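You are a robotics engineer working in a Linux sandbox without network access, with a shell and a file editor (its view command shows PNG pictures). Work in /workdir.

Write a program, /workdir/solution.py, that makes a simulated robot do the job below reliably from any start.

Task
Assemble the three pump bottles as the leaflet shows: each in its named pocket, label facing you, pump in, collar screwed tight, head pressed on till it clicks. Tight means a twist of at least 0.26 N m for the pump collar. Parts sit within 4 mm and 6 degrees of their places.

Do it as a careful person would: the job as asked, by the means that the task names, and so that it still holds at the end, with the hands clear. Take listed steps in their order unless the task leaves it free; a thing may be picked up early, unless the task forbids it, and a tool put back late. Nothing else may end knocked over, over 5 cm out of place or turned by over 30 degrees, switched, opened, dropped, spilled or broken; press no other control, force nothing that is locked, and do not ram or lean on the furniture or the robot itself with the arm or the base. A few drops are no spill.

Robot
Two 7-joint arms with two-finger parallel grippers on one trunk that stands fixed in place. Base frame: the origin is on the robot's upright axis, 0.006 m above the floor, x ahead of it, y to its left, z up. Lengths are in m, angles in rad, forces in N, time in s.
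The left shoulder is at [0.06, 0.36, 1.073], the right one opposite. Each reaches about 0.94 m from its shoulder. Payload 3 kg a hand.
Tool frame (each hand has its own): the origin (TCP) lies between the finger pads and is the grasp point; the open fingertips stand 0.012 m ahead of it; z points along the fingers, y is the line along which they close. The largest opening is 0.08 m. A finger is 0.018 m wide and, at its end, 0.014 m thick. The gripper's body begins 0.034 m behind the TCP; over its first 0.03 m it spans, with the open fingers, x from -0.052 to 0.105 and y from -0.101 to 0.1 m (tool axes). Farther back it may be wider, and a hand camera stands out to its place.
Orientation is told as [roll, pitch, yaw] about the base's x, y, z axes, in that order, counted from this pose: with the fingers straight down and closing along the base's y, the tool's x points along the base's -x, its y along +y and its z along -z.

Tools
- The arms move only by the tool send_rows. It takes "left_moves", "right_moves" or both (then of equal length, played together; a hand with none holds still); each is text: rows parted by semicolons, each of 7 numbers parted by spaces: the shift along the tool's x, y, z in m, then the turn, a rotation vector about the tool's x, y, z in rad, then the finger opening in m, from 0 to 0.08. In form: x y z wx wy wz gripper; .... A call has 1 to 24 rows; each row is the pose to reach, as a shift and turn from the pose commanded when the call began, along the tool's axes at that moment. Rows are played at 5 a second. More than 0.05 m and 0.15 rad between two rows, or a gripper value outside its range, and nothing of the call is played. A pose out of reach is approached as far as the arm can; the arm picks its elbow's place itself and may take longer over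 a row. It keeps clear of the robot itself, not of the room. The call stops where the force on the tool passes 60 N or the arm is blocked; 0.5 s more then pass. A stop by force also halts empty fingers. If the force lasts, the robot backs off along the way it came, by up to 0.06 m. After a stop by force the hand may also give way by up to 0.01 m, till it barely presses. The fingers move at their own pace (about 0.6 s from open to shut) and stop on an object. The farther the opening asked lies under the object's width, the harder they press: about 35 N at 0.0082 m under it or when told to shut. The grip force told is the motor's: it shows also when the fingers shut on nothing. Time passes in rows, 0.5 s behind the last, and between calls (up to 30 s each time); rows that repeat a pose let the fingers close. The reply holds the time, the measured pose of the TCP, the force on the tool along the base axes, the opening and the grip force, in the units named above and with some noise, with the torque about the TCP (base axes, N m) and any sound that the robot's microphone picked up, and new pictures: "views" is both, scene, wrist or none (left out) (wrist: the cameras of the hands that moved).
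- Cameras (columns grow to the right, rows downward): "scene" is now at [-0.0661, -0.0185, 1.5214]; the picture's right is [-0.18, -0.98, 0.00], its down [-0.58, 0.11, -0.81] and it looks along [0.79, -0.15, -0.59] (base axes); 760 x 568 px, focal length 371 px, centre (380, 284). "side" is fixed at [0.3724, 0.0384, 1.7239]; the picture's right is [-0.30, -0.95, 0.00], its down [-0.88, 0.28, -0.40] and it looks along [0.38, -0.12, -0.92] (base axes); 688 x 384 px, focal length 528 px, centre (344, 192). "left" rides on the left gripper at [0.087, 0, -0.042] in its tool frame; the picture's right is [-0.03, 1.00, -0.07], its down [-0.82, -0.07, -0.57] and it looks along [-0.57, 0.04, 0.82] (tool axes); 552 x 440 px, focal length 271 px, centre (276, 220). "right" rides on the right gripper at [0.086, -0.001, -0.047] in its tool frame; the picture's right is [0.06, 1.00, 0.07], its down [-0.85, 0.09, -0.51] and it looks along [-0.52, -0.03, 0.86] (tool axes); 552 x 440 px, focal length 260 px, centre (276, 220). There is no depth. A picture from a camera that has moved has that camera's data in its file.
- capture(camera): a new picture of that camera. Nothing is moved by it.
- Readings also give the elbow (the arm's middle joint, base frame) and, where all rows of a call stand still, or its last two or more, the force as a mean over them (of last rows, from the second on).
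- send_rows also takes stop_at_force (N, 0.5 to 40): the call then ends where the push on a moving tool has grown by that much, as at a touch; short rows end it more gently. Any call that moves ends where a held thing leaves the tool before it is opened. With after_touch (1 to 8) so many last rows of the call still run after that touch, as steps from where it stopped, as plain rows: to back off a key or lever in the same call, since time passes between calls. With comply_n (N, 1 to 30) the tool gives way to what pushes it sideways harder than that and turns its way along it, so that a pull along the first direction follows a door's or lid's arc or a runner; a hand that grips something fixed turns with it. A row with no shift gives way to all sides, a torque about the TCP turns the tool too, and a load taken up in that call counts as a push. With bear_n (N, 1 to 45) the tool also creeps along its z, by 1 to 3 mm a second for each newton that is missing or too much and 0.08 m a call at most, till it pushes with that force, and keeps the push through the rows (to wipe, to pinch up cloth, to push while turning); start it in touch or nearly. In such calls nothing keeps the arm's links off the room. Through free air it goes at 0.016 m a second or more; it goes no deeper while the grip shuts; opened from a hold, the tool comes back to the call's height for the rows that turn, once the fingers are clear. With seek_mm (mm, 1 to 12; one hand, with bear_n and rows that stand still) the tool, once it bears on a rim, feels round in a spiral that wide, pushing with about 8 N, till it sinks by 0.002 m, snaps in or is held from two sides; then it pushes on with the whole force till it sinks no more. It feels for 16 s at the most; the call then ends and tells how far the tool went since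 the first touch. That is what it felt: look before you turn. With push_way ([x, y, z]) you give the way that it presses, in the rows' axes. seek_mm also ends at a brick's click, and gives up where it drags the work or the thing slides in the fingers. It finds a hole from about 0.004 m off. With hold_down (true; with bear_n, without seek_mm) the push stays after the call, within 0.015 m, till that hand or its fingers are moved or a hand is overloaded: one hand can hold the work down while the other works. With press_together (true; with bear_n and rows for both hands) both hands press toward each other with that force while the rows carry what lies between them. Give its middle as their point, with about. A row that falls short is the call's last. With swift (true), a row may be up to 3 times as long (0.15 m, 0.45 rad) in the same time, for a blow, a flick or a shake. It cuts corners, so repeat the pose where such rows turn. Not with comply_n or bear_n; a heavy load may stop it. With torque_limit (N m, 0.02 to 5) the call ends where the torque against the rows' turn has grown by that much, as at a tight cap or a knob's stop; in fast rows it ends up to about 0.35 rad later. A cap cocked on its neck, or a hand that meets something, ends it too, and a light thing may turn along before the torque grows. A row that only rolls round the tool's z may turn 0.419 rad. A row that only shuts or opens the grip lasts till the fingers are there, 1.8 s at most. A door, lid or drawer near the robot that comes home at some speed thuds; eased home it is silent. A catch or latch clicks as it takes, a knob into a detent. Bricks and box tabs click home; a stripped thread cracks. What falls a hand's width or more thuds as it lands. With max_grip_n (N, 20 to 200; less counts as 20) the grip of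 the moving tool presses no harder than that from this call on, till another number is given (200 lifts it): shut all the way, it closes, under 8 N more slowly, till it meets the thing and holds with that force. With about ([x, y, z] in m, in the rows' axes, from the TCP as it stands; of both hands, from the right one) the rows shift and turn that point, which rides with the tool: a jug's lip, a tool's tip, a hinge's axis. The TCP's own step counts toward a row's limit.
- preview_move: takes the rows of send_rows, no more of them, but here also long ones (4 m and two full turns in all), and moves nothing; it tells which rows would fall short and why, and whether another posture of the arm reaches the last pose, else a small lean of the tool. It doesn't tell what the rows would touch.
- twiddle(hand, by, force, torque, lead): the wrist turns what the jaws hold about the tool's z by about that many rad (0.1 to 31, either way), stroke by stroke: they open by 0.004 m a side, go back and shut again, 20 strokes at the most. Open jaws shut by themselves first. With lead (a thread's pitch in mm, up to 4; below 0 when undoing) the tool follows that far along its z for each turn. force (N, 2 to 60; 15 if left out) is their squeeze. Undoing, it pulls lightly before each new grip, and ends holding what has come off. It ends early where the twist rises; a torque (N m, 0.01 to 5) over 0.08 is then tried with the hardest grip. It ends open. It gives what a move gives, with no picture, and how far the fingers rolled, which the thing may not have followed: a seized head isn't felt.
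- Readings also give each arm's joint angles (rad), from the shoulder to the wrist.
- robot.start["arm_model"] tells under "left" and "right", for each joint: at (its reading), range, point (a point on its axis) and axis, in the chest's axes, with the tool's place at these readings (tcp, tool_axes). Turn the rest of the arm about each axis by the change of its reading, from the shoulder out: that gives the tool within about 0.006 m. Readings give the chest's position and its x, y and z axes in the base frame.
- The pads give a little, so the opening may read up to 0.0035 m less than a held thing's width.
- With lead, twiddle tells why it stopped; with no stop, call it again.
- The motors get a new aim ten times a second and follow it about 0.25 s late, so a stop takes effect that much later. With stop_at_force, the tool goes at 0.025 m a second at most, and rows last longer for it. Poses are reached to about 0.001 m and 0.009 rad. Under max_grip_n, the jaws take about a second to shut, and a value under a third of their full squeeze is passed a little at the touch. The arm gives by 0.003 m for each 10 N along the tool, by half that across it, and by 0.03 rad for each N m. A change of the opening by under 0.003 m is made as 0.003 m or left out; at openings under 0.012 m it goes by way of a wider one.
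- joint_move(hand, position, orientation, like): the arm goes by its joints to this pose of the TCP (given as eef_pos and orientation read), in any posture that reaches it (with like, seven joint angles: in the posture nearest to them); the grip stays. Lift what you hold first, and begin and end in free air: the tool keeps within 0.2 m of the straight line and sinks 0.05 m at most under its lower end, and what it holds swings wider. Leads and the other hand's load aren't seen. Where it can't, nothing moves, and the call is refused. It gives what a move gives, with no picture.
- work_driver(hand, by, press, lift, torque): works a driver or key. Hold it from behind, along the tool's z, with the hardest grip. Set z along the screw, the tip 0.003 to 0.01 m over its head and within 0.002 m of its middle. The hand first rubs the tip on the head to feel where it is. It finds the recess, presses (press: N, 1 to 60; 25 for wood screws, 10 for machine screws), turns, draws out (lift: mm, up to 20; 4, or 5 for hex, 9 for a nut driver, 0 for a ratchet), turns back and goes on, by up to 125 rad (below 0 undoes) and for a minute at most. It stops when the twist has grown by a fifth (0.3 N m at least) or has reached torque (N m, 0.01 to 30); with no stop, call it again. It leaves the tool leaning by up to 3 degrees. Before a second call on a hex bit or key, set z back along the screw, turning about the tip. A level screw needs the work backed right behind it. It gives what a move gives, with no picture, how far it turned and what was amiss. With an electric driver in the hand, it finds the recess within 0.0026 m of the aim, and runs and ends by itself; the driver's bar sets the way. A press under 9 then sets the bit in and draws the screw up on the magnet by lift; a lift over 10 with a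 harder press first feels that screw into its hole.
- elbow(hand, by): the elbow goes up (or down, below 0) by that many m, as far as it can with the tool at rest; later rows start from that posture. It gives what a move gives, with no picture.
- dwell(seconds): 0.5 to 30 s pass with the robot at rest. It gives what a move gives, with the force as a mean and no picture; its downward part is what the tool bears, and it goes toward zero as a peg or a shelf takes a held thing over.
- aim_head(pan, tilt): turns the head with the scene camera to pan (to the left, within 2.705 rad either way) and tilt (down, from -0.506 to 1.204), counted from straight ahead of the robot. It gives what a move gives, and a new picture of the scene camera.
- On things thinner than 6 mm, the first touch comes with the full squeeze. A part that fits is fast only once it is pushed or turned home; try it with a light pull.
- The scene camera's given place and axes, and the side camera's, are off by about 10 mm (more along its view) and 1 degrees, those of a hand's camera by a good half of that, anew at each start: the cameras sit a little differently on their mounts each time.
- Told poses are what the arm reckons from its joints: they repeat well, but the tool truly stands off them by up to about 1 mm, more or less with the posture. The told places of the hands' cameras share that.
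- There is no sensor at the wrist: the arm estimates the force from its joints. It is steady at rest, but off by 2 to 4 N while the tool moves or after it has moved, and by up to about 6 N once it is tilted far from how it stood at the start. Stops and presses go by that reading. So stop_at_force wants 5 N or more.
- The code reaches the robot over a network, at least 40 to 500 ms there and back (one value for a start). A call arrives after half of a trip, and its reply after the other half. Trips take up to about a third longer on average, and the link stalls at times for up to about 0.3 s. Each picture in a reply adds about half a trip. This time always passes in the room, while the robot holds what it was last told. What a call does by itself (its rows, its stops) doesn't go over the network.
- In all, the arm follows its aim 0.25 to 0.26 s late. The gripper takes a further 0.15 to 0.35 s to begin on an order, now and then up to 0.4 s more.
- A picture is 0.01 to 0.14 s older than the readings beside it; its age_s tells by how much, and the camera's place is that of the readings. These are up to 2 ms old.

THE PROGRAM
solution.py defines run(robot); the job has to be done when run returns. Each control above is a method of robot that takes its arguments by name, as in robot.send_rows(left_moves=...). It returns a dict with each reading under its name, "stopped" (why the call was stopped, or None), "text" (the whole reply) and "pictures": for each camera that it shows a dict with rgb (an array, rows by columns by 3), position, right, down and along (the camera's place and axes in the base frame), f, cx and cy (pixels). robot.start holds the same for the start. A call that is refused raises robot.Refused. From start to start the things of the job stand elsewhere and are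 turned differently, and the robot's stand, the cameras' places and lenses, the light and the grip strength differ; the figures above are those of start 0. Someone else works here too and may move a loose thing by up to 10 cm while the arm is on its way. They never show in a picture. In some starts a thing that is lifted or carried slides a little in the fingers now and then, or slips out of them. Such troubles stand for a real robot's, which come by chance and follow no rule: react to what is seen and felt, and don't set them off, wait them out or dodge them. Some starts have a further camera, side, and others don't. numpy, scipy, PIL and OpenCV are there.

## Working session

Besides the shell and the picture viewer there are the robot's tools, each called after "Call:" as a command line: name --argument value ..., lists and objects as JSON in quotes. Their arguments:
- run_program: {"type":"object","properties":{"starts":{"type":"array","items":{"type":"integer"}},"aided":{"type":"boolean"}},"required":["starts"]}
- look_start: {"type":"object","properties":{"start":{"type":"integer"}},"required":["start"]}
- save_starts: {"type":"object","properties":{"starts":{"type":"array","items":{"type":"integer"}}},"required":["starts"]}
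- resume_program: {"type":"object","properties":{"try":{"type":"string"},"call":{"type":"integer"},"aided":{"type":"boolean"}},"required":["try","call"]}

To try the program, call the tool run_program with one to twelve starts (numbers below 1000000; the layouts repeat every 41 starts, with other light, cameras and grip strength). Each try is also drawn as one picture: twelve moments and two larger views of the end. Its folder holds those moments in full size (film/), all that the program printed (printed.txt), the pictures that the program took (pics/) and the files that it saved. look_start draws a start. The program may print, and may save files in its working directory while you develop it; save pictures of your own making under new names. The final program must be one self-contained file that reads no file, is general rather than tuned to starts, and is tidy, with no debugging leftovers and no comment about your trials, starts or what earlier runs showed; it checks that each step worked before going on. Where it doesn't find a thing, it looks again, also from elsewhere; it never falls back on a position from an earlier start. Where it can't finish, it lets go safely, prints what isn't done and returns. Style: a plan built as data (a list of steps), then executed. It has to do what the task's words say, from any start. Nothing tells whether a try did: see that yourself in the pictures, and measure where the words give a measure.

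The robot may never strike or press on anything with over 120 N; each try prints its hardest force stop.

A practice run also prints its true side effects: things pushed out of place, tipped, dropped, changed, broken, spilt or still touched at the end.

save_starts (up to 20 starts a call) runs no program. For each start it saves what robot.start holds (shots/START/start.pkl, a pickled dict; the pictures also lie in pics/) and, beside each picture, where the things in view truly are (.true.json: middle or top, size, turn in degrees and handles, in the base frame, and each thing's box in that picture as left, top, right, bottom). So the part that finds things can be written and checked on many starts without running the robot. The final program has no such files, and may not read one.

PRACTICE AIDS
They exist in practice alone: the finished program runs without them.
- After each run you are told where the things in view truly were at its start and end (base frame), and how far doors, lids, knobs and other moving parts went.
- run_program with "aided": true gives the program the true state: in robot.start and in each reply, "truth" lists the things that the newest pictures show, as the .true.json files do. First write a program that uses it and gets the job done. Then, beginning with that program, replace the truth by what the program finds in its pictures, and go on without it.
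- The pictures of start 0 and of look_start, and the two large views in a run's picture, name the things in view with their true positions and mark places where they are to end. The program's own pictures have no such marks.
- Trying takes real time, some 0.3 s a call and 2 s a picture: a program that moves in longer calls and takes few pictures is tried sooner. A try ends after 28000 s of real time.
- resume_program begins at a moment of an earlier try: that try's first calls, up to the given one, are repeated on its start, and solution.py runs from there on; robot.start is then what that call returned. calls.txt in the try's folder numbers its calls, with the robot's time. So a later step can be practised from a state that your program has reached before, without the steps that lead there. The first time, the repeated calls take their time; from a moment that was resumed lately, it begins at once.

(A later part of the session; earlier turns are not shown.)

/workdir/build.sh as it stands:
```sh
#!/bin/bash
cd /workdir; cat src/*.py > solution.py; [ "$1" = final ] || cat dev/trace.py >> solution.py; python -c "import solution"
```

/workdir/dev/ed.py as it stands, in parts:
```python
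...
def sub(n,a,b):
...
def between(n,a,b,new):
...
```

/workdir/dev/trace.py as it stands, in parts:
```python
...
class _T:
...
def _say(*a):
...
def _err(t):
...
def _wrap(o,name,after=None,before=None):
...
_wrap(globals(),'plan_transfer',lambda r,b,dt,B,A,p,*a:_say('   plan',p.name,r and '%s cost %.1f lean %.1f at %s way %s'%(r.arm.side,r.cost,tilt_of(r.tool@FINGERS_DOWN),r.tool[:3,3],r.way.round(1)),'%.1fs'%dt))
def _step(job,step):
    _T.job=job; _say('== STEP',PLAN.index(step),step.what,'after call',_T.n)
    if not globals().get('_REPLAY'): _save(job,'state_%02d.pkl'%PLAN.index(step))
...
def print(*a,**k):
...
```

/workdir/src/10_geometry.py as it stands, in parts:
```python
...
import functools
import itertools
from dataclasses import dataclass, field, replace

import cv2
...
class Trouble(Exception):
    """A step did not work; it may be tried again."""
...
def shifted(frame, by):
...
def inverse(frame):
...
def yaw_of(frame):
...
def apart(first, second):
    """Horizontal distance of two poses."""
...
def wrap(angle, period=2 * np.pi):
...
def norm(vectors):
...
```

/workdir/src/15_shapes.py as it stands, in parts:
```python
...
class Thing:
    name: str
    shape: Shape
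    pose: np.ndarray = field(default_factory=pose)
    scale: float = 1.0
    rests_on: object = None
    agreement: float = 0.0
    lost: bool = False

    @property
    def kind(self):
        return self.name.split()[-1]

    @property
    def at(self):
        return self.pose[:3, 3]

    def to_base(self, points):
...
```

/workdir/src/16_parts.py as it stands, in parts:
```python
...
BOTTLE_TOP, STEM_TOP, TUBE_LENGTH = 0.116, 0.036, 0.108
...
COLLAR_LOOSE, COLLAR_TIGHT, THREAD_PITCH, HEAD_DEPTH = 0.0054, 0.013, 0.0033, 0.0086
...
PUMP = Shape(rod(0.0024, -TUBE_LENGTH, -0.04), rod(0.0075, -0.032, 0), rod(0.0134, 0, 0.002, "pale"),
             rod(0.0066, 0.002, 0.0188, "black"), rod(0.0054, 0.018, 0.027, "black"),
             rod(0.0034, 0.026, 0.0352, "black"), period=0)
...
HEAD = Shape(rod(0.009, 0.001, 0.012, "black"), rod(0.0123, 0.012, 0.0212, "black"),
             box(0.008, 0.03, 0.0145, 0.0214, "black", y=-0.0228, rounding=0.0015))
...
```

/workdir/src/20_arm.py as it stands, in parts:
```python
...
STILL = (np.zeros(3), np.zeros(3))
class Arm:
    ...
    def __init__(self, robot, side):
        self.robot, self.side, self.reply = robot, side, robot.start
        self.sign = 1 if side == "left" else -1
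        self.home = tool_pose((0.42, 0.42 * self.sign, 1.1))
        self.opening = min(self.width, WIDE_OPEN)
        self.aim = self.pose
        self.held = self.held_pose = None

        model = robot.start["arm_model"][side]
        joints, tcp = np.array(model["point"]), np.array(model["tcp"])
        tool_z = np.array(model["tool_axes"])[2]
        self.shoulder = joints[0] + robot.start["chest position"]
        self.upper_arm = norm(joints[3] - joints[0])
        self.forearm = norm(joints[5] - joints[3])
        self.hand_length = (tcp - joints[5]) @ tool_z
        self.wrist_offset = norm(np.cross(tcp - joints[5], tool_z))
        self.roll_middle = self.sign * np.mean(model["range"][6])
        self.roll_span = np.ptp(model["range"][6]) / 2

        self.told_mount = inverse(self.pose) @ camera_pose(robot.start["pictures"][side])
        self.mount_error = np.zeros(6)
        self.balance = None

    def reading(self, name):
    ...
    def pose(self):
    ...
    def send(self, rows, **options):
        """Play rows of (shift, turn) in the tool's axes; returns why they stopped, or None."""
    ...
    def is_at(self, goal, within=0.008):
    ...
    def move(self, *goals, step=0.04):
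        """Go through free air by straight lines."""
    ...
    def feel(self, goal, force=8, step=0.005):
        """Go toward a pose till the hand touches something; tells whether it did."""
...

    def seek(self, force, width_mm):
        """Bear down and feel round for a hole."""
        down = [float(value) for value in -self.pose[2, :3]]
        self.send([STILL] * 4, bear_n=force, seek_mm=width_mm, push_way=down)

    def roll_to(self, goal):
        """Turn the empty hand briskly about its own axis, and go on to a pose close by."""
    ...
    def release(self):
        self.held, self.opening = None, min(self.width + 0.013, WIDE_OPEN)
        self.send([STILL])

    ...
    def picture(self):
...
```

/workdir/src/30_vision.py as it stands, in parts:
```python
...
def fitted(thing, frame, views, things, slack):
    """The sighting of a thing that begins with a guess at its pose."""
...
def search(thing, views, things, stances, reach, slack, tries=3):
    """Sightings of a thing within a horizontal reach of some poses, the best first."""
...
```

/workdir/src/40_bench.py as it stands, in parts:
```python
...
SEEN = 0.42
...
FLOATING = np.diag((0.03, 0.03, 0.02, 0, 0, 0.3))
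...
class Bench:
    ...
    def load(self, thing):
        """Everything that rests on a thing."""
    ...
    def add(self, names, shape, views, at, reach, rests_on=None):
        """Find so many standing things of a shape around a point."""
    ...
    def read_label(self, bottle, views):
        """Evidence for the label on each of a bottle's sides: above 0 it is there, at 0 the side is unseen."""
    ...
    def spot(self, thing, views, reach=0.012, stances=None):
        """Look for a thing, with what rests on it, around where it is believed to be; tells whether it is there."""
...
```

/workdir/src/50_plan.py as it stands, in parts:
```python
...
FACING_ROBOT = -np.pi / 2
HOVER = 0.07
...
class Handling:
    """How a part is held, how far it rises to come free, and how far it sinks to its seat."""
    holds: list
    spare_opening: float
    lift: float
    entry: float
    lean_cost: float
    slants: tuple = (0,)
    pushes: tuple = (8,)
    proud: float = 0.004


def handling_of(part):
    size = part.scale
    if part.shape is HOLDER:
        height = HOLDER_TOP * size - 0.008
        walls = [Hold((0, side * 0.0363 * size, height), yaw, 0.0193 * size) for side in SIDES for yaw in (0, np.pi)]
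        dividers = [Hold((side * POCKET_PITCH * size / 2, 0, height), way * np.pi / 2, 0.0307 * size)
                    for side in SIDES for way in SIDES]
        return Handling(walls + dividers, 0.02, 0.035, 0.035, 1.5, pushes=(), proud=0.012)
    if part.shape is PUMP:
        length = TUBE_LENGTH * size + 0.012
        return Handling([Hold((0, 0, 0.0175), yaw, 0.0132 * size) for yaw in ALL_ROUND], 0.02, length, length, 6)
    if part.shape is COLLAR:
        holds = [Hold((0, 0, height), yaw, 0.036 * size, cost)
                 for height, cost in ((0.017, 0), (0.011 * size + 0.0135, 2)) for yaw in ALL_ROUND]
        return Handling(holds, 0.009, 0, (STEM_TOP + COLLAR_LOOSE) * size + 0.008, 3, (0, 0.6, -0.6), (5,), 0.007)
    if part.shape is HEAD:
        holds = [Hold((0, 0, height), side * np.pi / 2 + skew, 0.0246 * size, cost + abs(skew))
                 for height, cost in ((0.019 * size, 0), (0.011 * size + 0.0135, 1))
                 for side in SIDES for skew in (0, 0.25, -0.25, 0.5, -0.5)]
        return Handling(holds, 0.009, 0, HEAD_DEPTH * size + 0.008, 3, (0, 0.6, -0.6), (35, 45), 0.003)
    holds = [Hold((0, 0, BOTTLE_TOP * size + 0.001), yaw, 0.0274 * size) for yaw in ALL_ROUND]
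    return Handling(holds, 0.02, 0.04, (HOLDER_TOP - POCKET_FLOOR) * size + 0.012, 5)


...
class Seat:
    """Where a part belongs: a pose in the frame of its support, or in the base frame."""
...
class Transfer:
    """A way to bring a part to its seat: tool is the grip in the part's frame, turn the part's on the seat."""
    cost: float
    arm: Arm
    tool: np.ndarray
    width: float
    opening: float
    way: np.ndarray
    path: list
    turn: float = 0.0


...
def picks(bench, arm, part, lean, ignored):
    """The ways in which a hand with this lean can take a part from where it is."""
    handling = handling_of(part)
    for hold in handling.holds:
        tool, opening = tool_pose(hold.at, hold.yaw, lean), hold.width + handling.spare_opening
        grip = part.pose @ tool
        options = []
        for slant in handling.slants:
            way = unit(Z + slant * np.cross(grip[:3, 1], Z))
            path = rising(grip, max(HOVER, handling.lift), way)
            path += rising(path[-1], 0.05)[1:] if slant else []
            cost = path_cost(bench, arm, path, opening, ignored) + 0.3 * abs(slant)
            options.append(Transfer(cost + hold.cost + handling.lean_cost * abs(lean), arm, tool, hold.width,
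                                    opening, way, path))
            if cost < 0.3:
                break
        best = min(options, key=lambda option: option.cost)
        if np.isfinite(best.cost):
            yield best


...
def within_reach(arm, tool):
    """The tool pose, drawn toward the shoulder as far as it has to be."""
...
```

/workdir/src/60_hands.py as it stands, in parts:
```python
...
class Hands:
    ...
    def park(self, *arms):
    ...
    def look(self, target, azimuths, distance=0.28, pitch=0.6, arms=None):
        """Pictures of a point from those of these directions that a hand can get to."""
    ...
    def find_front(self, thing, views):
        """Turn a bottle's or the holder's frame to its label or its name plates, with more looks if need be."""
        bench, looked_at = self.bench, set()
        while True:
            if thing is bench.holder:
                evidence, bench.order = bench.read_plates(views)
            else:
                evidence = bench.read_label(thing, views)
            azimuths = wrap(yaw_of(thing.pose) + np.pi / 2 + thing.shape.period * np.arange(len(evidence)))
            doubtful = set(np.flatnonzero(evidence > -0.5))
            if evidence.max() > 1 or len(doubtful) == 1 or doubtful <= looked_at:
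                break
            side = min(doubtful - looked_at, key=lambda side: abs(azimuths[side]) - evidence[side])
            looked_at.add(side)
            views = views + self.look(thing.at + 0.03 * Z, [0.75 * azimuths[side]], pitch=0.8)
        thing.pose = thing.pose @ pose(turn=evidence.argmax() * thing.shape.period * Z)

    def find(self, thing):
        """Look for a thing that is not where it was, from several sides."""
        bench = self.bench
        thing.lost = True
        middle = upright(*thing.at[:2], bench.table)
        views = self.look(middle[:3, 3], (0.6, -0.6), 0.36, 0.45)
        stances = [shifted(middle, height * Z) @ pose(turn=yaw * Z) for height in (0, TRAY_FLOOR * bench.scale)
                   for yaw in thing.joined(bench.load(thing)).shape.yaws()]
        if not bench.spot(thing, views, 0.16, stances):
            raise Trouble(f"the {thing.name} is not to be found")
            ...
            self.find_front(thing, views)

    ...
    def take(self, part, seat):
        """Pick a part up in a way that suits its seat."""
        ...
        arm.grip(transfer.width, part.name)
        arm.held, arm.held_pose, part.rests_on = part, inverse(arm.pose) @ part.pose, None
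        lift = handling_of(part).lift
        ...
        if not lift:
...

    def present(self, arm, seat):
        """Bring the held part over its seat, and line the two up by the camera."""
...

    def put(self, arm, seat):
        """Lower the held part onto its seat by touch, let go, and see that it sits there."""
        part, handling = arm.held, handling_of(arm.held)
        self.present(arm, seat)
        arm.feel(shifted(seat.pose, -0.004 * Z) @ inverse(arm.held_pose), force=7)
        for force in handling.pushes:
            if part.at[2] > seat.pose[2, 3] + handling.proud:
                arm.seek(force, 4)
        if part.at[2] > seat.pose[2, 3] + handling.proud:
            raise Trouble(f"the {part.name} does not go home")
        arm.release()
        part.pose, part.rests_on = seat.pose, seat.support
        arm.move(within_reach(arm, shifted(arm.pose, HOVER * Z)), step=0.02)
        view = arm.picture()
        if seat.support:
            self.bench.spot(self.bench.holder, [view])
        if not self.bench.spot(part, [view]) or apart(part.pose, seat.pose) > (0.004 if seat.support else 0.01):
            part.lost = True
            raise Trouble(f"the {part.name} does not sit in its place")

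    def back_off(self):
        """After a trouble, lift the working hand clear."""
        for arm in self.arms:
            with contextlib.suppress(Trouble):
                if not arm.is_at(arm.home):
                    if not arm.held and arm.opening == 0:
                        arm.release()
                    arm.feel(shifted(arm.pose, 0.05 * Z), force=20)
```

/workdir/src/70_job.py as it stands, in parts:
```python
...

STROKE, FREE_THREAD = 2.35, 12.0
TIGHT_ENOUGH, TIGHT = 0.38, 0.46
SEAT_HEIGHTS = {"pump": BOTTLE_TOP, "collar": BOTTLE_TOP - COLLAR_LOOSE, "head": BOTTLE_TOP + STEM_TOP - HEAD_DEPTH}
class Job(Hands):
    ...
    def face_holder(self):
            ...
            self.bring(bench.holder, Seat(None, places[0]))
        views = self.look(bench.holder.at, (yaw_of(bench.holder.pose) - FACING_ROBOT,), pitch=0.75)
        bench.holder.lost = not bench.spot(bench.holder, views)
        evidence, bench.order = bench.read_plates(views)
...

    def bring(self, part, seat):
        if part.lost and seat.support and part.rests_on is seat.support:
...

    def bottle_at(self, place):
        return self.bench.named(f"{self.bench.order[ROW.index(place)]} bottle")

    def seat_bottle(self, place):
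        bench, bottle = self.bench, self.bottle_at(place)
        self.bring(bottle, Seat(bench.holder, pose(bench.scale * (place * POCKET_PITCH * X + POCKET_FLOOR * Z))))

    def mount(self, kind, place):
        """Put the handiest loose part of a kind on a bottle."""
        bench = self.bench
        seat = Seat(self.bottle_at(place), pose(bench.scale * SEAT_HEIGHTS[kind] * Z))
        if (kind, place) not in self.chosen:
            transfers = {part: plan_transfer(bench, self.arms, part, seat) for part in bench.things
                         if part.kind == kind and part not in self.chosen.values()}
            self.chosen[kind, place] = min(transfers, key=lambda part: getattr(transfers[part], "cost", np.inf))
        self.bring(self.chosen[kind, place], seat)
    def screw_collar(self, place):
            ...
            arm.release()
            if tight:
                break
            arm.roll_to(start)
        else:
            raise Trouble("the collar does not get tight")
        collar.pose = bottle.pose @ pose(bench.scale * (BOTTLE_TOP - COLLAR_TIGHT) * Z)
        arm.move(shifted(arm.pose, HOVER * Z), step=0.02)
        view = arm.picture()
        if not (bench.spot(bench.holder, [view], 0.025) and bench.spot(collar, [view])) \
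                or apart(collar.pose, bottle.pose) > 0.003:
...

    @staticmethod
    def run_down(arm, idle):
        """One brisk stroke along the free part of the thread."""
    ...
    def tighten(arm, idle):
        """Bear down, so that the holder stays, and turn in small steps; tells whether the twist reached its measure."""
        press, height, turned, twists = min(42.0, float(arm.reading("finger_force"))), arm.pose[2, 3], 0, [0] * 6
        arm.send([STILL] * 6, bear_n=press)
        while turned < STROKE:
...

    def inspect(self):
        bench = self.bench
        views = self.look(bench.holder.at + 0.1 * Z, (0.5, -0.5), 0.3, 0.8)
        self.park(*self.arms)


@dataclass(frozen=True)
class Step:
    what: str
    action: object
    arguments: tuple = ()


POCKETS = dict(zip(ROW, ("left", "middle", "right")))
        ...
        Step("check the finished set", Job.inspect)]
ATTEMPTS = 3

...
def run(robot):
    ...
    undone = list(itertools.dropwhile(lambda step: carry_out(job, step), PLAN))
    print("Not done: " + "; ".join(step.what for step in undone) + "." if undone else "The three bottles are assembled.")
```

```bash
cd /workdir/dev && cat ed.py && cat > e22.py <<'E'
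from ed import *
sub('20_arm','''    def seek(self, force, width_mm):
        """Bear down and feel round for a hole."""
        down = [float(value) for value in -self.pose[2, :3]]
        self.send([STILL] * 4, bear_n=force, seek_mm=width_mm, push_way=down)
''','''    def bear(self, force, **options):
        """Push straight down with a force; tells whether something clicked."""
        self.send([STILL] * 6, bear_n=force, push_way=[float(value) for value in -self.pose[2, :3]], **options)
        return bool(re.search("heard:.*(snap|click)", self.reply["text"]))
''')
sub('10_geometry','import itertools\n','import itertools\nimport re\n')
sub('20_arm','self.width + 0.013','self.width + 0.026')
sub('20_arm','self.held = self.held_pose = None','self.held = self.held_pose = self.transfer = None')
sub('15_shapes','    lost: bool = False\n','    lost: bool = False\n    blank_sides: object = 0.0\n')
sub('50_plan','''    pushes: tuple = (8,)
    proud''','''    proud''')
sub('50_plan','1.5, pushes=(), proud=0.012','1.5, proud=0.012')
sub('50_plan','(0, 0.6, -0.6), (5,), 0.007','(0, 0.6, -0.6), 0.007')
sub('50_plan','(0, 0.6, -0.6), (35, 45), 0.003','(0, 0.6, -0.6), 0.003')
sub('50_plan','''    path: list
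    turn''','''    path: list
    origin: Seat
    turn''')
sub('50_plan','opening, way, path))','opening, way, path, Seat(None, part.pose)))')
sub('60_hands','evidence = bench.read_label(thing, views)','evidence = bench.read_label(thing, views) + thing.blank_sides')
sub('60_hands','''        thing.pose = thing.pose @ pose(turn=evidence.argmax() * thing.shape.period * Z)
''','''        thing.pose = thing.pose @ pose(turn=evidence.argmax() * thing.shape.period * Z)
        thing.blank_sides = np.roll(np.clip(evidence, -0.4, 0), -evidence.argmax())
''')
sub('60_hands','''        thing.lost = True
        middle''','''        thing.lost, thing.blank_sides = True, 0.0
        middle''')
between('60_hands','''        arm.held, arm.held_pose, part.rests_on''','''    def present(''','''        arm.held, arm.held_pose, arm.transfer, part.rests_on = part, inverse(arm.pose) @ part.pose, transfer, None
        arm.move(shifted(grip, (handling_of(part).lift or HOVER) * transfer.way), step=0.012)
        return arm

''')
s=open('../src/60_hands.py').read()
s=s[:s.index('    def put(')]+'''    def put(self, arm, seat):
        """Lower the held part onto its seat by touch, and let go."""
        part, highest = arm.held, seat.pose[2, 3] + handling_of(arm.held).proud
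        self.present(arm, seat)
        goal = seat.pose @ inverse(arm.held_pose)
        arm.feel(shifted(goal, -0.004 * Z), force=7)
        if part.shape is HEAD and seat.support:
            self.press_on(arm, goal, highest)
        elif part.at[2] > highest:
            arm.bear(6, seek_mm=4)
            if part.at[2] > highest:
                raise Trouble(f"the {part.name} does not go home")
        self.let_go(arm, seat)

    @staticmethod
    def press_on(arm, goal, highest):
        """Press the held head onto its stem till it clicks; if it doesn't, try a little to each side."""
        for force, aside in ((35, 0 * X), (45, X), (45, -X), (45, Y), (45, -Y)):
            if aside.any():
                tool = goal @ pose(0.0025 * aside)
                arm.move(shifted(arm.pose, 0.004 * Z), shifted(tool, 0.013 * Z), step=0.005)
                arm.feel(tool, force=7)
            if arm.bear(force) | arm.bear(2) or arm.held.at[2] < highest:
                return
        raise Trouble(f"the {arm.held.name} does not click")

    def let_go(self, arm, seat):
        """Open the hand, and see from a little higher that the part stays on its seat and not on a pad."""
        part, grip = arm.held, arm.pose
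        arm.release()
        part.rests_on = seat.support
        for wipe in (0, 0.008, -0.008):
            if wipe:
                arm.feel(grip)
                arm.feel(grip @ pose(wipe * X))
            arm.move(shifted(grip, 0.018 * Z), step=0.01)
            if self.sits(part, seat, [arm.picture()]):
                arm.move(within_reach(arm, shifted(grip, HOVER * Z)), step=0.02)
                return
        raise Trouble(f"the {part.name} does not sit in its place")

    def sits(self, part, seat, views):
        """Whether the pictures show a part on its seat."""
        bench, part.pose = self.bench, seat.pose
        if seat.support:
            bench.spot(bench.holder, views)
        part.lost = not bench.spot(part, views) or apart(part.pose, seat.pose) > (0.004 if seat.support else 0.01)
        if seat.support:
            part.pose = shifted(part.pose, seat.pose[:3, 3] - part.at)
        return not part.lost

    def back_off(self):
        """After a trouble, lift the working hand clear."""
        for arm in self.arms:
            with contextlib.suppress(Trouble):
                if not arm.is_at(arm.home):
                    if not arm.held and arm.opening == 0:
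                        arm.release()
                    arm.feel(shifted(arm.pose, 0.05 * Z), force=30)

    def withdraw(self):
        """Set down what is still held where it came from, and take the hands away."""
        for arm in sorted(self.arms, key=lambda arm: not arm.held):
            with contextlib.suppress(Trouble):
                if arm.held:
                    self.put(arm, arm.transfer.origin)
            with contextlib.suppress(Trouble):
                if arm.held:
                    arm.feel(shifted(arm.pose, -0.3 * Z))
                    arm.release()
            self.back_off()
            with contextlib.suppress(Trouble):
                self.park(arm)
'''
open('../src/60_hands.py','w').write(s)
between('70_job','''        views = self.look(bench.holder.at, (yaw_of''','''        bench.holder.lost = not''','''        views = self.look_from_front(bench.holder.at)
''')
between('70_job','    def bring(','    def bottle_at','''    def look_from_front(self, target, azimuths=(0,)):
        return self.look(target, np.add(azimuths, wrap(yaw_of(self.bench.holder.pose) - FACING_ROBOT)), pitch=0.75)

    def bring(self, part, seat):
        if part.lost and seat.support and part.rests_on is seat.support:
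            if self.sits(part, seat, self.look_from_front(part.at, (0.5, -0.5))):
                return
        arm = next((arm for arm in self.arms if arm.held is part), None) or self.take(part, seat)
        self.put(arm, replace(seat, offset=seat.offset @ pose(turn=arm.transfer.turn * Z)))

''')
sub('70_job','''POCKET_FLOOR * Z))))
''','''POCKET_FLOOR * Z))))
        views = self.look_from_front(bottle.at + 0.05 * Z)
        bench.spot(bench.holder, views)
        self.find_front(bottle, views)
        if abs(yaw_of(inverse(bench.holder.pose) @ bottle.pose)) > 0.1:
            raise Trouble("the label does not face the front")

    def seat_for(self, kind, place):
        return Seat(self.bottle_at(place), pose(self.bench.scale * SEAT_HEIGHTS[kind] * Z))
''')
sub('70_job','''        bench = self.bench
        seat = Seat(self.bottle_at(place), pose(bench.scale * SEAT_HEIGHTS[kind] * Z))
''','''        bench, seat = self.bench, self.seat_for(kind, place)
''')
sub('70_job','STROKE, FREE_THREAD = 2.35, 12.0','STROKE, FREE_THREAD = 2.35, 10.0')
sub('70_job','''        press, height, turned, twists = min(42.0, float(arm.reading("finger_force"))), arm.pose[2, 3], 0, [0] * 6
        arm.send([STILL] * 6, bear_n=press)''','''        press, turned, twists = min(42.0, float(arm.reading("finger_force"))), 0, [0] * 6
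        arm.bear(press)''')
between('70_job','''            arm.release()
            if tight:''','''    @staticmethod
    def run_down''','''            if tight:
                arm.held = collar
                self.let_go(arm, Seat(bottle, pose(bench.scale * (BOTTLE_TOP - COLLAR_TIGHT) * Z)))
                return
            arm.release()
            arm.roll_to(start)
        raise Trouble("the collar does not get tight")

''')
between('70_job','    def inspect(','''

@dataclass(frozen=True)''','''    def inspect(self):
        """See the whole set from two sides: every part at its height, the labels and the spouts in front."""
        bench = self.bench
        views = self.look_from_front(bench.holder.at + 0.09 * Z, (0.5, -0.5))
        if not bench.spot(bench.holder, views):
            self.find(bench.holder)
            raise Trouble("the holder is not where it was")
        for part in bench.load(bench.holder):
            seen = fitted(part, part.pose, views, bench.things, FLOATING)
            askew = part.shape.period and abs(yaw_of(inverse(bench.holder.pose) @ seen.pose))
            if part.shape is not PUMP and (seen.agreement < SEEN or norm(seen.at - part.at) > 0.004 or askew > 0.1):
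                raise Trouble(f"the {part.name} does not sit as it should")
''')
sub('70_job','ATTEMPTS = 3','ATTEMPTS = 4')
sub('70_job','''    print("Not done''','''    job.withdraw()
    print("Not done''')
E
python e22.py; cd ..; python - <<'E'
s=open('/workdir/dev/trace.py').read()
s=s.replace("def _step(job,step):","""def _fi(r,b,dt,t,*a):
    if _sys._getframe(2).f_code.co_name=='inspect': _say('   final',t.name,'%.2f'%r.agreement,((r.at-t.at)*1e3).round(1),'%.1f'%np.degrees(yaw_of(inverse(_T.job.bench.holder.pose)@r.pose)),_err(r))
_wrap(globals(),'fitted',_fi)
def _step(job,step):""")
open('/workdir/dev/trace.py','w').write(s)
E
./build.sh; sed -n '/def screw_collar/,/def run_down/p' src/70_job.py | tail -22; nproc
```

```text
import glob
def path(n): return glob.glob(f'/workdir/src/*{n}*.py')[0]
def sub(n,a,b):
    p=path(n); s=open(p).read(); assert s.count(a)==1,(p,a,s.count(a)); open(p,'w').write(s.replace(a,b))
def between(n,a,b,new):
    p=path(n); s=open(p).read(); i=s.index(a); j=s.index(b,i+1) if b else len(s); open(p,'w').write(s[:i]+new+s[j:])
        arm.settle(shifted(start, 0.05 * Z))
        if arm.feel(start) and not arm.is_at(start, 0.002):
            raise Trouble("the fingers met something on their way to the collar")
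        idle = []
        for _ in range(12):
            arm.grip(COLLAR_WIDTH * bench.scale, collar.name)
            idle.append(arm.twist)
            self.turned[place] += STROKE
            if self.turned[place] < FREE_THREAD:
                tight = self.run_down(arm, idle)
            else:
                tight = self.tighten(arm, np.median(idle))
            if tight:
                arm.held = collar
                self.let_go(arm, Seat(bottle, pose(bench.scale * (BOTTLE_TOP - COLLAR_TIGHT) * Z)))
                return
            arm.release()
            arm.roll_to(start)
        raise Trouble("the collar does not get tight")

    @staticmethod
    def run_down(arm, idle):
2
```

Call:
run_program --starts '[200,201,202,203,205,206]' --aided true

```text
start 200: the program ran to its end; ended at 563 s after 296 calls; force stops 2, the hardest at 60 N; side effects: none; picture: runs/023_start200/film.png
truly, at the start (base frame, m): stone bottle holder middle [0.875, 0.085, 0.763], turned 87.0 degrees; brown shampoo bottle middle [0.72, 0.466, 0.806], turned 117.0 degrees; pump with dip tube middle [0.825, -0.154, 0.826], turned -32.0 degrees; green conditioner bottle middle [0.789, 0.342, 0.806], turned 71.0 degrees; pump with dip tube middle [0.804, -0.223, 0.826], turned -151.0 degrees; blue body wash bottle middle [0.656, 0.329, 0.806], turned 81.0 degrees; pump with dip tube middle [0.783, -0.292, 0.826], turned 101.0 degrees; pump collar middle [0.768, -0.126, 0.758], turned 18.0 degrees; pump head middle [0.708, -0.127, 0.761], turned 63.0 degrees; pump collar middle [0.734, -0.186, 0.758], turned 10.0 degrees; pump head middle [0.693, -0.191, 0.761], turned -166.0 degrees; pump collar middle [0.717, -0.293, 0.758], turned 46.0 degrees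; pump head middle [0.656, -0.271, 0.761], turned -50.0 degrees; pump tray middle [0.744, -0.205, 0.803], turned -107.0 degrees
truly, at the end (base frame, m): stone bottle holder middle [0.648, 0.097, 0.763], turned -93.0 degrees; brown shampoo bottle middle [0.652, 0.178, 0.811], turned -93.0 degrees; pump with dip tube middle [0.645, 0.017, 0.832], turned -16.0 degrees; green conditioner bottle middle [0.647, 0.097, 0.811], turned -93.0 degrees; pump with dip tube middle [0.652, 0.178, 0.832], turned -87.0 degrees; blue body wash bottle middle [0.644, 0.017, 0.811], turned -93.0 degrees; pump with dip tube middle [0.647, 0.097, 0.832], turned 143.0 degrees; pump collar middle [0.781, -0.208, 0.758], turned 19.0 degrees; pump head middle [0.708, -0.127, 0.761], turned 63.0 degrees; pump collar middle [0.652, 0.178, 0.863], turned -38.0 degrees; pump head middle [0.693, -0.191, 0.761], turned -166.0 degrees; pump collar middle [0.717, -0.293, 0.758], turned 46.0 degrees; pump head middle [0.656, -0.271, 0.761], turned -50.0 degrees
Trying to lay the left collar on: the third collar does not line up with its place.
Trying to screw the left collar tight: the hand was stopped on the collar.
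Trying to lay the middle collar on: no hand can bring the first collar to its place.
Trying to lay the middle collar on: no hand can bring the first collar to its place.
Trying to lay the middle collar on: no hand can bring the first collar to its place.
Trying to lay the middle collar on: no hand can bring the first collar to its place.
Not done: lay the middle collar on; screw the middle collar tight; lay the right collar on; screw the right collar tight; press the left head on; press the middle head on; press the right head on; check the finished set.
clock 563.4 calls 296 cpu 105

start 201: the program ran to its end; ended at 829 s after 453 calls; force stops 1, the hardest at 60 N; side effects: none; picture: runs/023_start201/film.png
truly, at the start (base frame, m): stone bottle holder middle [0.749, 0.127, 0.768], turned 175.0 degrees; brown shampoo bottle middle [0.625, 0.381, 0.814], turned 122.0 degrees; pump with dip tube middle [0.775, -0.11, 0.837], turned -129.0 degrees; green conditioner bottle middle [0.697, 0.55, 0.814], turned 34.0 degrees; pump with dip tube middle [0.77, -0.187, 0.837], turned 141.0 degrees; blue body wash bottle middle [0.747, 0.427, 0.814], turned -69.0 degrees; pump with dip tube middle [0.764, -0.265, 0.837], turned 97.0 degrees; pump collar middle [0.696, -0.125, 0.763], turned 22.0 degrees; pump head middle [0.642, -0.084, 0.766], turned 0.0 degrees; pump collar middle [0.69, -0.18, 0.763], turned 97.0 degrees; pump head middle [0.633, -0.168, 0.766], turned -177.0 degrees; pump collar middle [0.682, -0.255, 0.763], turned -78.0 degrees; pump head middle [0.632, -0.282, 0.766], turned 62.0 degrees; pump tray middle [0.702, -0.182, 0.812], turned -94.0 degrees; bottle tray middle [0.691, 0.458, 0.757], turned -114.0 degrees
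truly, at the end (base frame, m): stone bottle holder middle [0.584, 0.134, 0.768], turned -83.0 degrees; brown shampoo bottle middle [0.573, 0.222, 0.82], turned -83.0 degrees; pump with dip tube middle [0.594, 0.047, 0.843], turned -108.0 degrees; green conditioner bottle middle [0.584, 0.134, 0.82], turned -84.0 degrees; pump with dip tube middle [0.573, 0.221, 0.843], turned -169.0 degrees; blue body wash bottle middle [0.594, 0.048, 0.82], turned -83.0 degrees; pump with dip tube middle [0.584, 0.134, 0.843], turned 134.0 degrees; pump collar middle [0.584, 0.134, 0.877], turned 123.0 degrees; pump head middle [0.569, 0.22, 0.931], turned -79.0 degrees; pump collar middle [0.594, 0.048, 0.877], turned -134.0 degrees; pump head middle [0.633, -0.168, 0.766], turned -177.0 degrees; pump collar middle [0.573, 0.222, 0.877], turned 69.0 degrees; pump head middle [0.632, -0.283, 0.766], turned 62.0 degrees; bottle tray middle [0.691, 0.458, 0.757], turned -114.0 degrees
Trying to screw the right collar tight: the hand was stopped on the collar.
Trying to screw the right collar tight: the second collar does not sit in its place.
Trying to press the left head on: the third head does not sit in its place.
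Trying to press the left head on: the third head is not to be found.
Trying to press the left head on: the third head is not to be found.
Trying to press the left head on: the third head is not to be found.
Not done: press the left head on; press the middle head on; press the right head on; check the finished set.
clock 828.8 calls 453 cpu 146

start 202: the program ran to its end; ended at 873 s after 551 calls; force stops 0; side effects: none; picture: runs/023_start202/film.png
truly, at the start (base frame, m): stone bottle holder middle [0.794, 0.123, 0.749], turned -28.0 degrees; brown shampoo bottle middle [0.662, 0.327, 0.791], turned -29.0 degrees; pump with dip tube middle [0.789, -0.132, 0.81], turned -163.0 degrees; green conditioner bottle middle [0.722, 0.416, 0.791], turned -104.0 degrees; pump with dip tube middle [0.792, -0.202, 0.81], turned -81.0 degrees; blue body wash bottle middle [0.601, 0.459, 0.791], turned -114.0 degrees; pump with dip tube middle [0.795, -0.271, 0.81], turned -173.0 degrees; pump collar middle [0.714, -0.125, 0.745], turned 54.0 degrees; pump head middle [0.657, -0.124, 0.747], turned 55.0 degrees; pump collar middle [0.745, -0.192, 0.745], turned -144.0 degrees; pump head middle [0.682, -0.187, 0.747], turned 114.0 degrees; pump collar middle [0.71, -0.261, 0.745], turned 62.0 degrees; pump head middle [0.655, -0.272, 0.747], turned 13.0 degrees; bottle tray middle [0.678, 0.396, 0.741], turned -77.0 degrees; pump tray middle [0.732, -0.205, 0.788], turned -87.0 degrees
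truly, at the end (base frame, m): stone bottle holder middle [0.638, 0.083, 0.749], turned -89.0 degrees; brown shampoo bottle middle [0.636, 0.16, 0.795], turned -89.0 degrees; pump with dip tube middle [0.639, 0.005, 0.815], turned -142.0 degrees; green conditioner bottle middle [0.637, 0.082, 0.795], turned -89.0 degrees; pump with dip tube middle [0.636, 0.16, 0.815], turned -38.0 degrees; blue body wash bottle middle [0.639, 0.005, 0.795], turned -89.0 degrees; pump with dip tube middle [0.637, 0.082, 0.815], turned -140.0 degrees; pump collar middle [0.637, 0.082, 0.845], turned 7.0 degrees; pump head middle [0.627, 0.004, 0.884], turned -86.0 degrees; pump collar middle [0.639, 0.005, 0.845], turned 127.0 degrees; pump head middle [0.624, 0.159, 0.884], turned -86.0 degrees; pump collar middle [0.636, 0.16, 0.845], turned -6.0 degrees; pump head middle [0.626, 0.082, 0.886], turned -89.0 degrees; bottle tray middle [0.678, 0.396, 0.741], turned -77.0 degrees
Trying to press the right head on: the first head does not sit in its place.
The three bottles are assembled.
clock 872.8 calls 551 cpu 119

start 203: the program ran to its end; ended at 899 s after 456 calls; force stops 0; side effects: none; picture: runs/023_start203/film.png
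truly, at the start (base frame, m): stone bottle holder middle [0.822, 0.139, 0.756], turned -4.0 degrees; brown shampoo bottle middle [0.835, 0.334, 0.803], turned -108.0 degrees; pump with dip tube middle [0.777, -0.127, 0.826], turned 118.0 degrees; green conditioner bottle middle [0.736, 0.28, 0.803], turned -63.0 degrees; pump with dip tube middle [0.792, -0.206, 0.826], turned 169.0 degrees; blue body wash bottle middle [0.746, 0.433, 0.803], turned -103.0 degrees; pump with dip tube middle [0.806, -0.284, 0.826], turned -158.0 degrees; pump collar middle [0.69, -0.124, 0.751], turned -81.0 degrees; pump head middle [0.626, -0.134, 0.754], turned -160.0 degrees; pump collar middle [0.72, -0.231, 0.751], turned 136.0 degrees; pump head middle [0.64, -0.249, 0.754], turned -132.0 degrees; pump collar middle [0.736, -0.313, 0.751], turned 103.0 degrees; pump head middle [0.647, -0.33, 0.754], turned -20.0 degrees; pump tray middle [0.724, -0.218, 0.801], turned -80.0 degrees; bottle tray middle [0.801, 0.359, 0.745], turned -94.0 degrees
truly, at the end (base frame, m): stone bottle holder middle [0.654, 0.079, 0.756], turned -93.0 degrees; brown shampoo bottle middle [0.658, 0.169, 0.809], turned -93.0 degrees; pump with dip tube middle [0.649, -0.01, 0.832], turned 125.0 degrees; green conditioner bottle middle [0.654, 0.079, 0.809], turned -93.0 degrees; pump with dip tube middle [0.658, 0.169, 0.832], turned -171.0 degrees; blue body wash bottle middle [0.649, -0.01, 0.809], turned -93.0 degrees; pump with dip tube middle [0.654, 0.079, 0.832], turned -128.0 degrees; pump collar middle [0.649, -0.01, 0.867], turned 35.0 degrees; pump head middle [0.645, 0.17, 0.915], turned -94.0 degrees; pump collar middle [0.658, 0.169, 0.867], turned -119.0 degrees; pump head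 middle [0.64, 0.08, 0.911], turned -92.0 degrees; pump collar middle [0.654, 0.079, 0.867], turned 160.0 degrees; pump head middle [0.635, -0.009, 0.911], turned -92.0 degrees
Trying to set the holder with its name plates to the front: the holder slipped out of the fingers.
Trying to lay the right collar on: the third collar does not line up with its place.
Trying to lay the right collar on: the third collar does not line up with its place.
The three bottles are assembled.
clock 898.5 calls 456 cpu 151

start 205: the program ran to its end; ended at 1147 s after 589 calls; force stops 1, the hardest at 60 N; side effects: none; picture: runs/023_start205/film.png
truly, at the start (base frame, m): stone bottle holder middle [0.785, -0.058, 0.75], turned -173.0 degrees; brown shampoo bottle middle [0.772, 0.28, 0.792], turned -132.0 degrees; pump with dip tube middle [0.699, -0.242, 0.812], turned -168.0 degrees; green conditioner bottle middle [0.723, 0.168, 0.792], turned 88.0 degrees; pump with dip tube middle [0.701, -0.312, 0.812], turned 41.0 degrees; blue body wash bottle middle [0.689, 0.291, 0.792], turned 114.0 degrees; pump with dip tube middle [0.703, -0.381, 0.812], turned -120.0 degrees; pump collar middle [0.636, -0.215, 0.746], turned -24.0 degrees; pump head middle [0.559, -0.249, 0.748], turned -59.0 degrees; pump collar middle [0.63, -0.301, 0.746], turned -149.0 degrees; pump head middle [0.563, -0.309, 0.748], turned -138.0 degrees; pump collar middle [0.639, -0.406, 0.746], turned -142.0 degrees; pump head middle [0.573, -0.377, 0.748], turned -50.0 degrees; bottle tray middle [0.741, 0.248, 0.742], turned -73.0 degrees; pump tray middle [0.641, -0.314, 0.789], turned -88.0 degrees
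truly, at the end (base frame, m): stone bottle holder middle [0.582, 0.043, 0.75], turned -107.0 degrees; brown shampoo bottle middle [0.605, 0.117, 0.797], turned -107.0 degrees; pump with dip tube middle [0.581, 0.043, 0.817], turned -170.0 degrees; green conditioner bottle middle [0.581, 0.042, 0.797], turned -107.0 degrees; pump with dip tube middle [0.605, 0.117, 0.817], turned 91.0 degrees; blue body wash bottle middle [0.559, -0.031, 0.797], turned -109.0 degrees; pump with dip tube middle [0.559, -0.031, 0.817], turned -76.0 degrees; pump collar middle [0.559, -0.031, 0.847], turned -133.0 degrees; pump head middle [0.594, 0.121, 0.887], turned -108.0 degrees; pump collar middle [0.605, 0.117, 0.847], turned 121.0 degrees; pump head middle [0.563, -0.308, 0.748], turned -138.0 degrees; pump collar middle [0.581, 0.042, 0.847], turned 71.0 degrees; pump head middle [0.574, 0.045, 0.895], turned -105.0 degrees; pump tray middle [0.641, -0.313, 0.789], turned -88.0 degrees
Trying to put the left pump in: the first pump does not line up with its place.
Trying to screw the middle collar tight: the hand was stopped on the collar.
Trying to lay the right collar on: the third collar does not line up with its place.
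Trying to press the middle head on: the third head does not sit in its place.
Trying to press the middle head on: the third head is not to be found.
Trying to press the middle head on: the third head is not to be found.
Trying to press the middle head on: the third head is not to be found.
Not done: press the middle head on; press the right head on; check the finished set.
clock 1146.6 calls 589 cpu 174

start 206: the program ran to its end; ended at 988 s after 545 calls; force stops 6, the hardest at 66 N; side effects: none; picture: runs/023_start206/film.png
truly, at the start (base frame, m): stone bottle holder middle [0.823, 0.039, 0.75], turned -158.0 degrees; brown shampoo bottle middle [0.75, 0.302, 0.793], turned 54.0 degrees; pump with dip tube middle [0.781, -0.196, 0.813], turned -52.0 degrees; green conditioner bottle middle [0.73, 0.439, 0.793], turned -168.0 degrees; pump with dip tube middle [0.785, -0.267, 0.813], turned -177.0 degrees; blue body wash bottle middle [0.832, 0.433, 0.793], turned 129.0 degrees; pump with dip tube middle [0.789, -0.338, 0.813], turned -153.0 degrees; pump collar middle [0.729, -0.21, 0.746], turned 161.0 degrees; pump head middle [0.629, -0.204, 0.748], turned -89.0 degrees; pump collar middle [0.705, -0.267, 0.746], turned 128.0 degrees; pump head middle [0.643, -0.29, 0.748], turned -10.0 degrees; pump collar middle [0.719, -0.335, 0.746], turned -145.0 degrees; pump head middle [0.67, -0.359, 0.748], turned -72.0 degrees; pump tray middle [0.724, -0.271, 0.79], turned -87.0 degrees; bottle tray middle [0.781, 0.396, 0.741], turned -67.0 degrees
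truly, at the end (base frame, m): stone bottle holder middle [0.67, 0.065, 0.75], turned -94.0 degrees; brown shampoo bottle middle [0.676, 0.145, 0.797], turned -94.0 degrees; pump with dip tube middle [0.666, -0.014, 0.818], turned -45.0 degrees; green conditioner bottle middle [0.67, 0.065, 0.797], turned -94.0 degrees; pump with dip tube middle [0.676, 0.146, 0.818], turned -138.0 degrees; blue body wash bottle middle [0.665, -0.014, 0.797], turned -94.0 degrees; pump with dip tube middle [0.67, 0.065, 0.818], turned -126.0 degrees; pump collar middle [0.665, -0.014, 0.849], turned -88.0 degrees; pump head middle [0.664, 0.147, 0.888], turned -96.0 degrees; pump collar middle [0.676, 0.145, 0.849], turned -109.0 degrees; pump head middle [0.75, 0.061, 0.741], turned -90.0 degrees; pump collar middle [0.67, 0.065, 0.849], turned -47.0 degrees; pump head middle [0.658, 0.067, 0.889], turned -97.0 degrees
Trying to screw the left collar tight: the hand was stopped on the collar.
Trying to screw the middle collar tight: the hand was stopped on the collar.
Trying to screw the middle collar tight: the hand was stopped on the collar.
Trying to screw the right collar tight: the hand was stopped on the collar.
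Trying to press the right head on: the first head does not sit in its place.
Trying to press the right head on: the first head does not stay in its place.
Trying to press the right head on: the first head does not stay in its place.
Trying to press the right head on: the first head does not stay in its place.
Not done: press the right head on; check the finished set.
clock 987.8 calls 545 cpu 157
```

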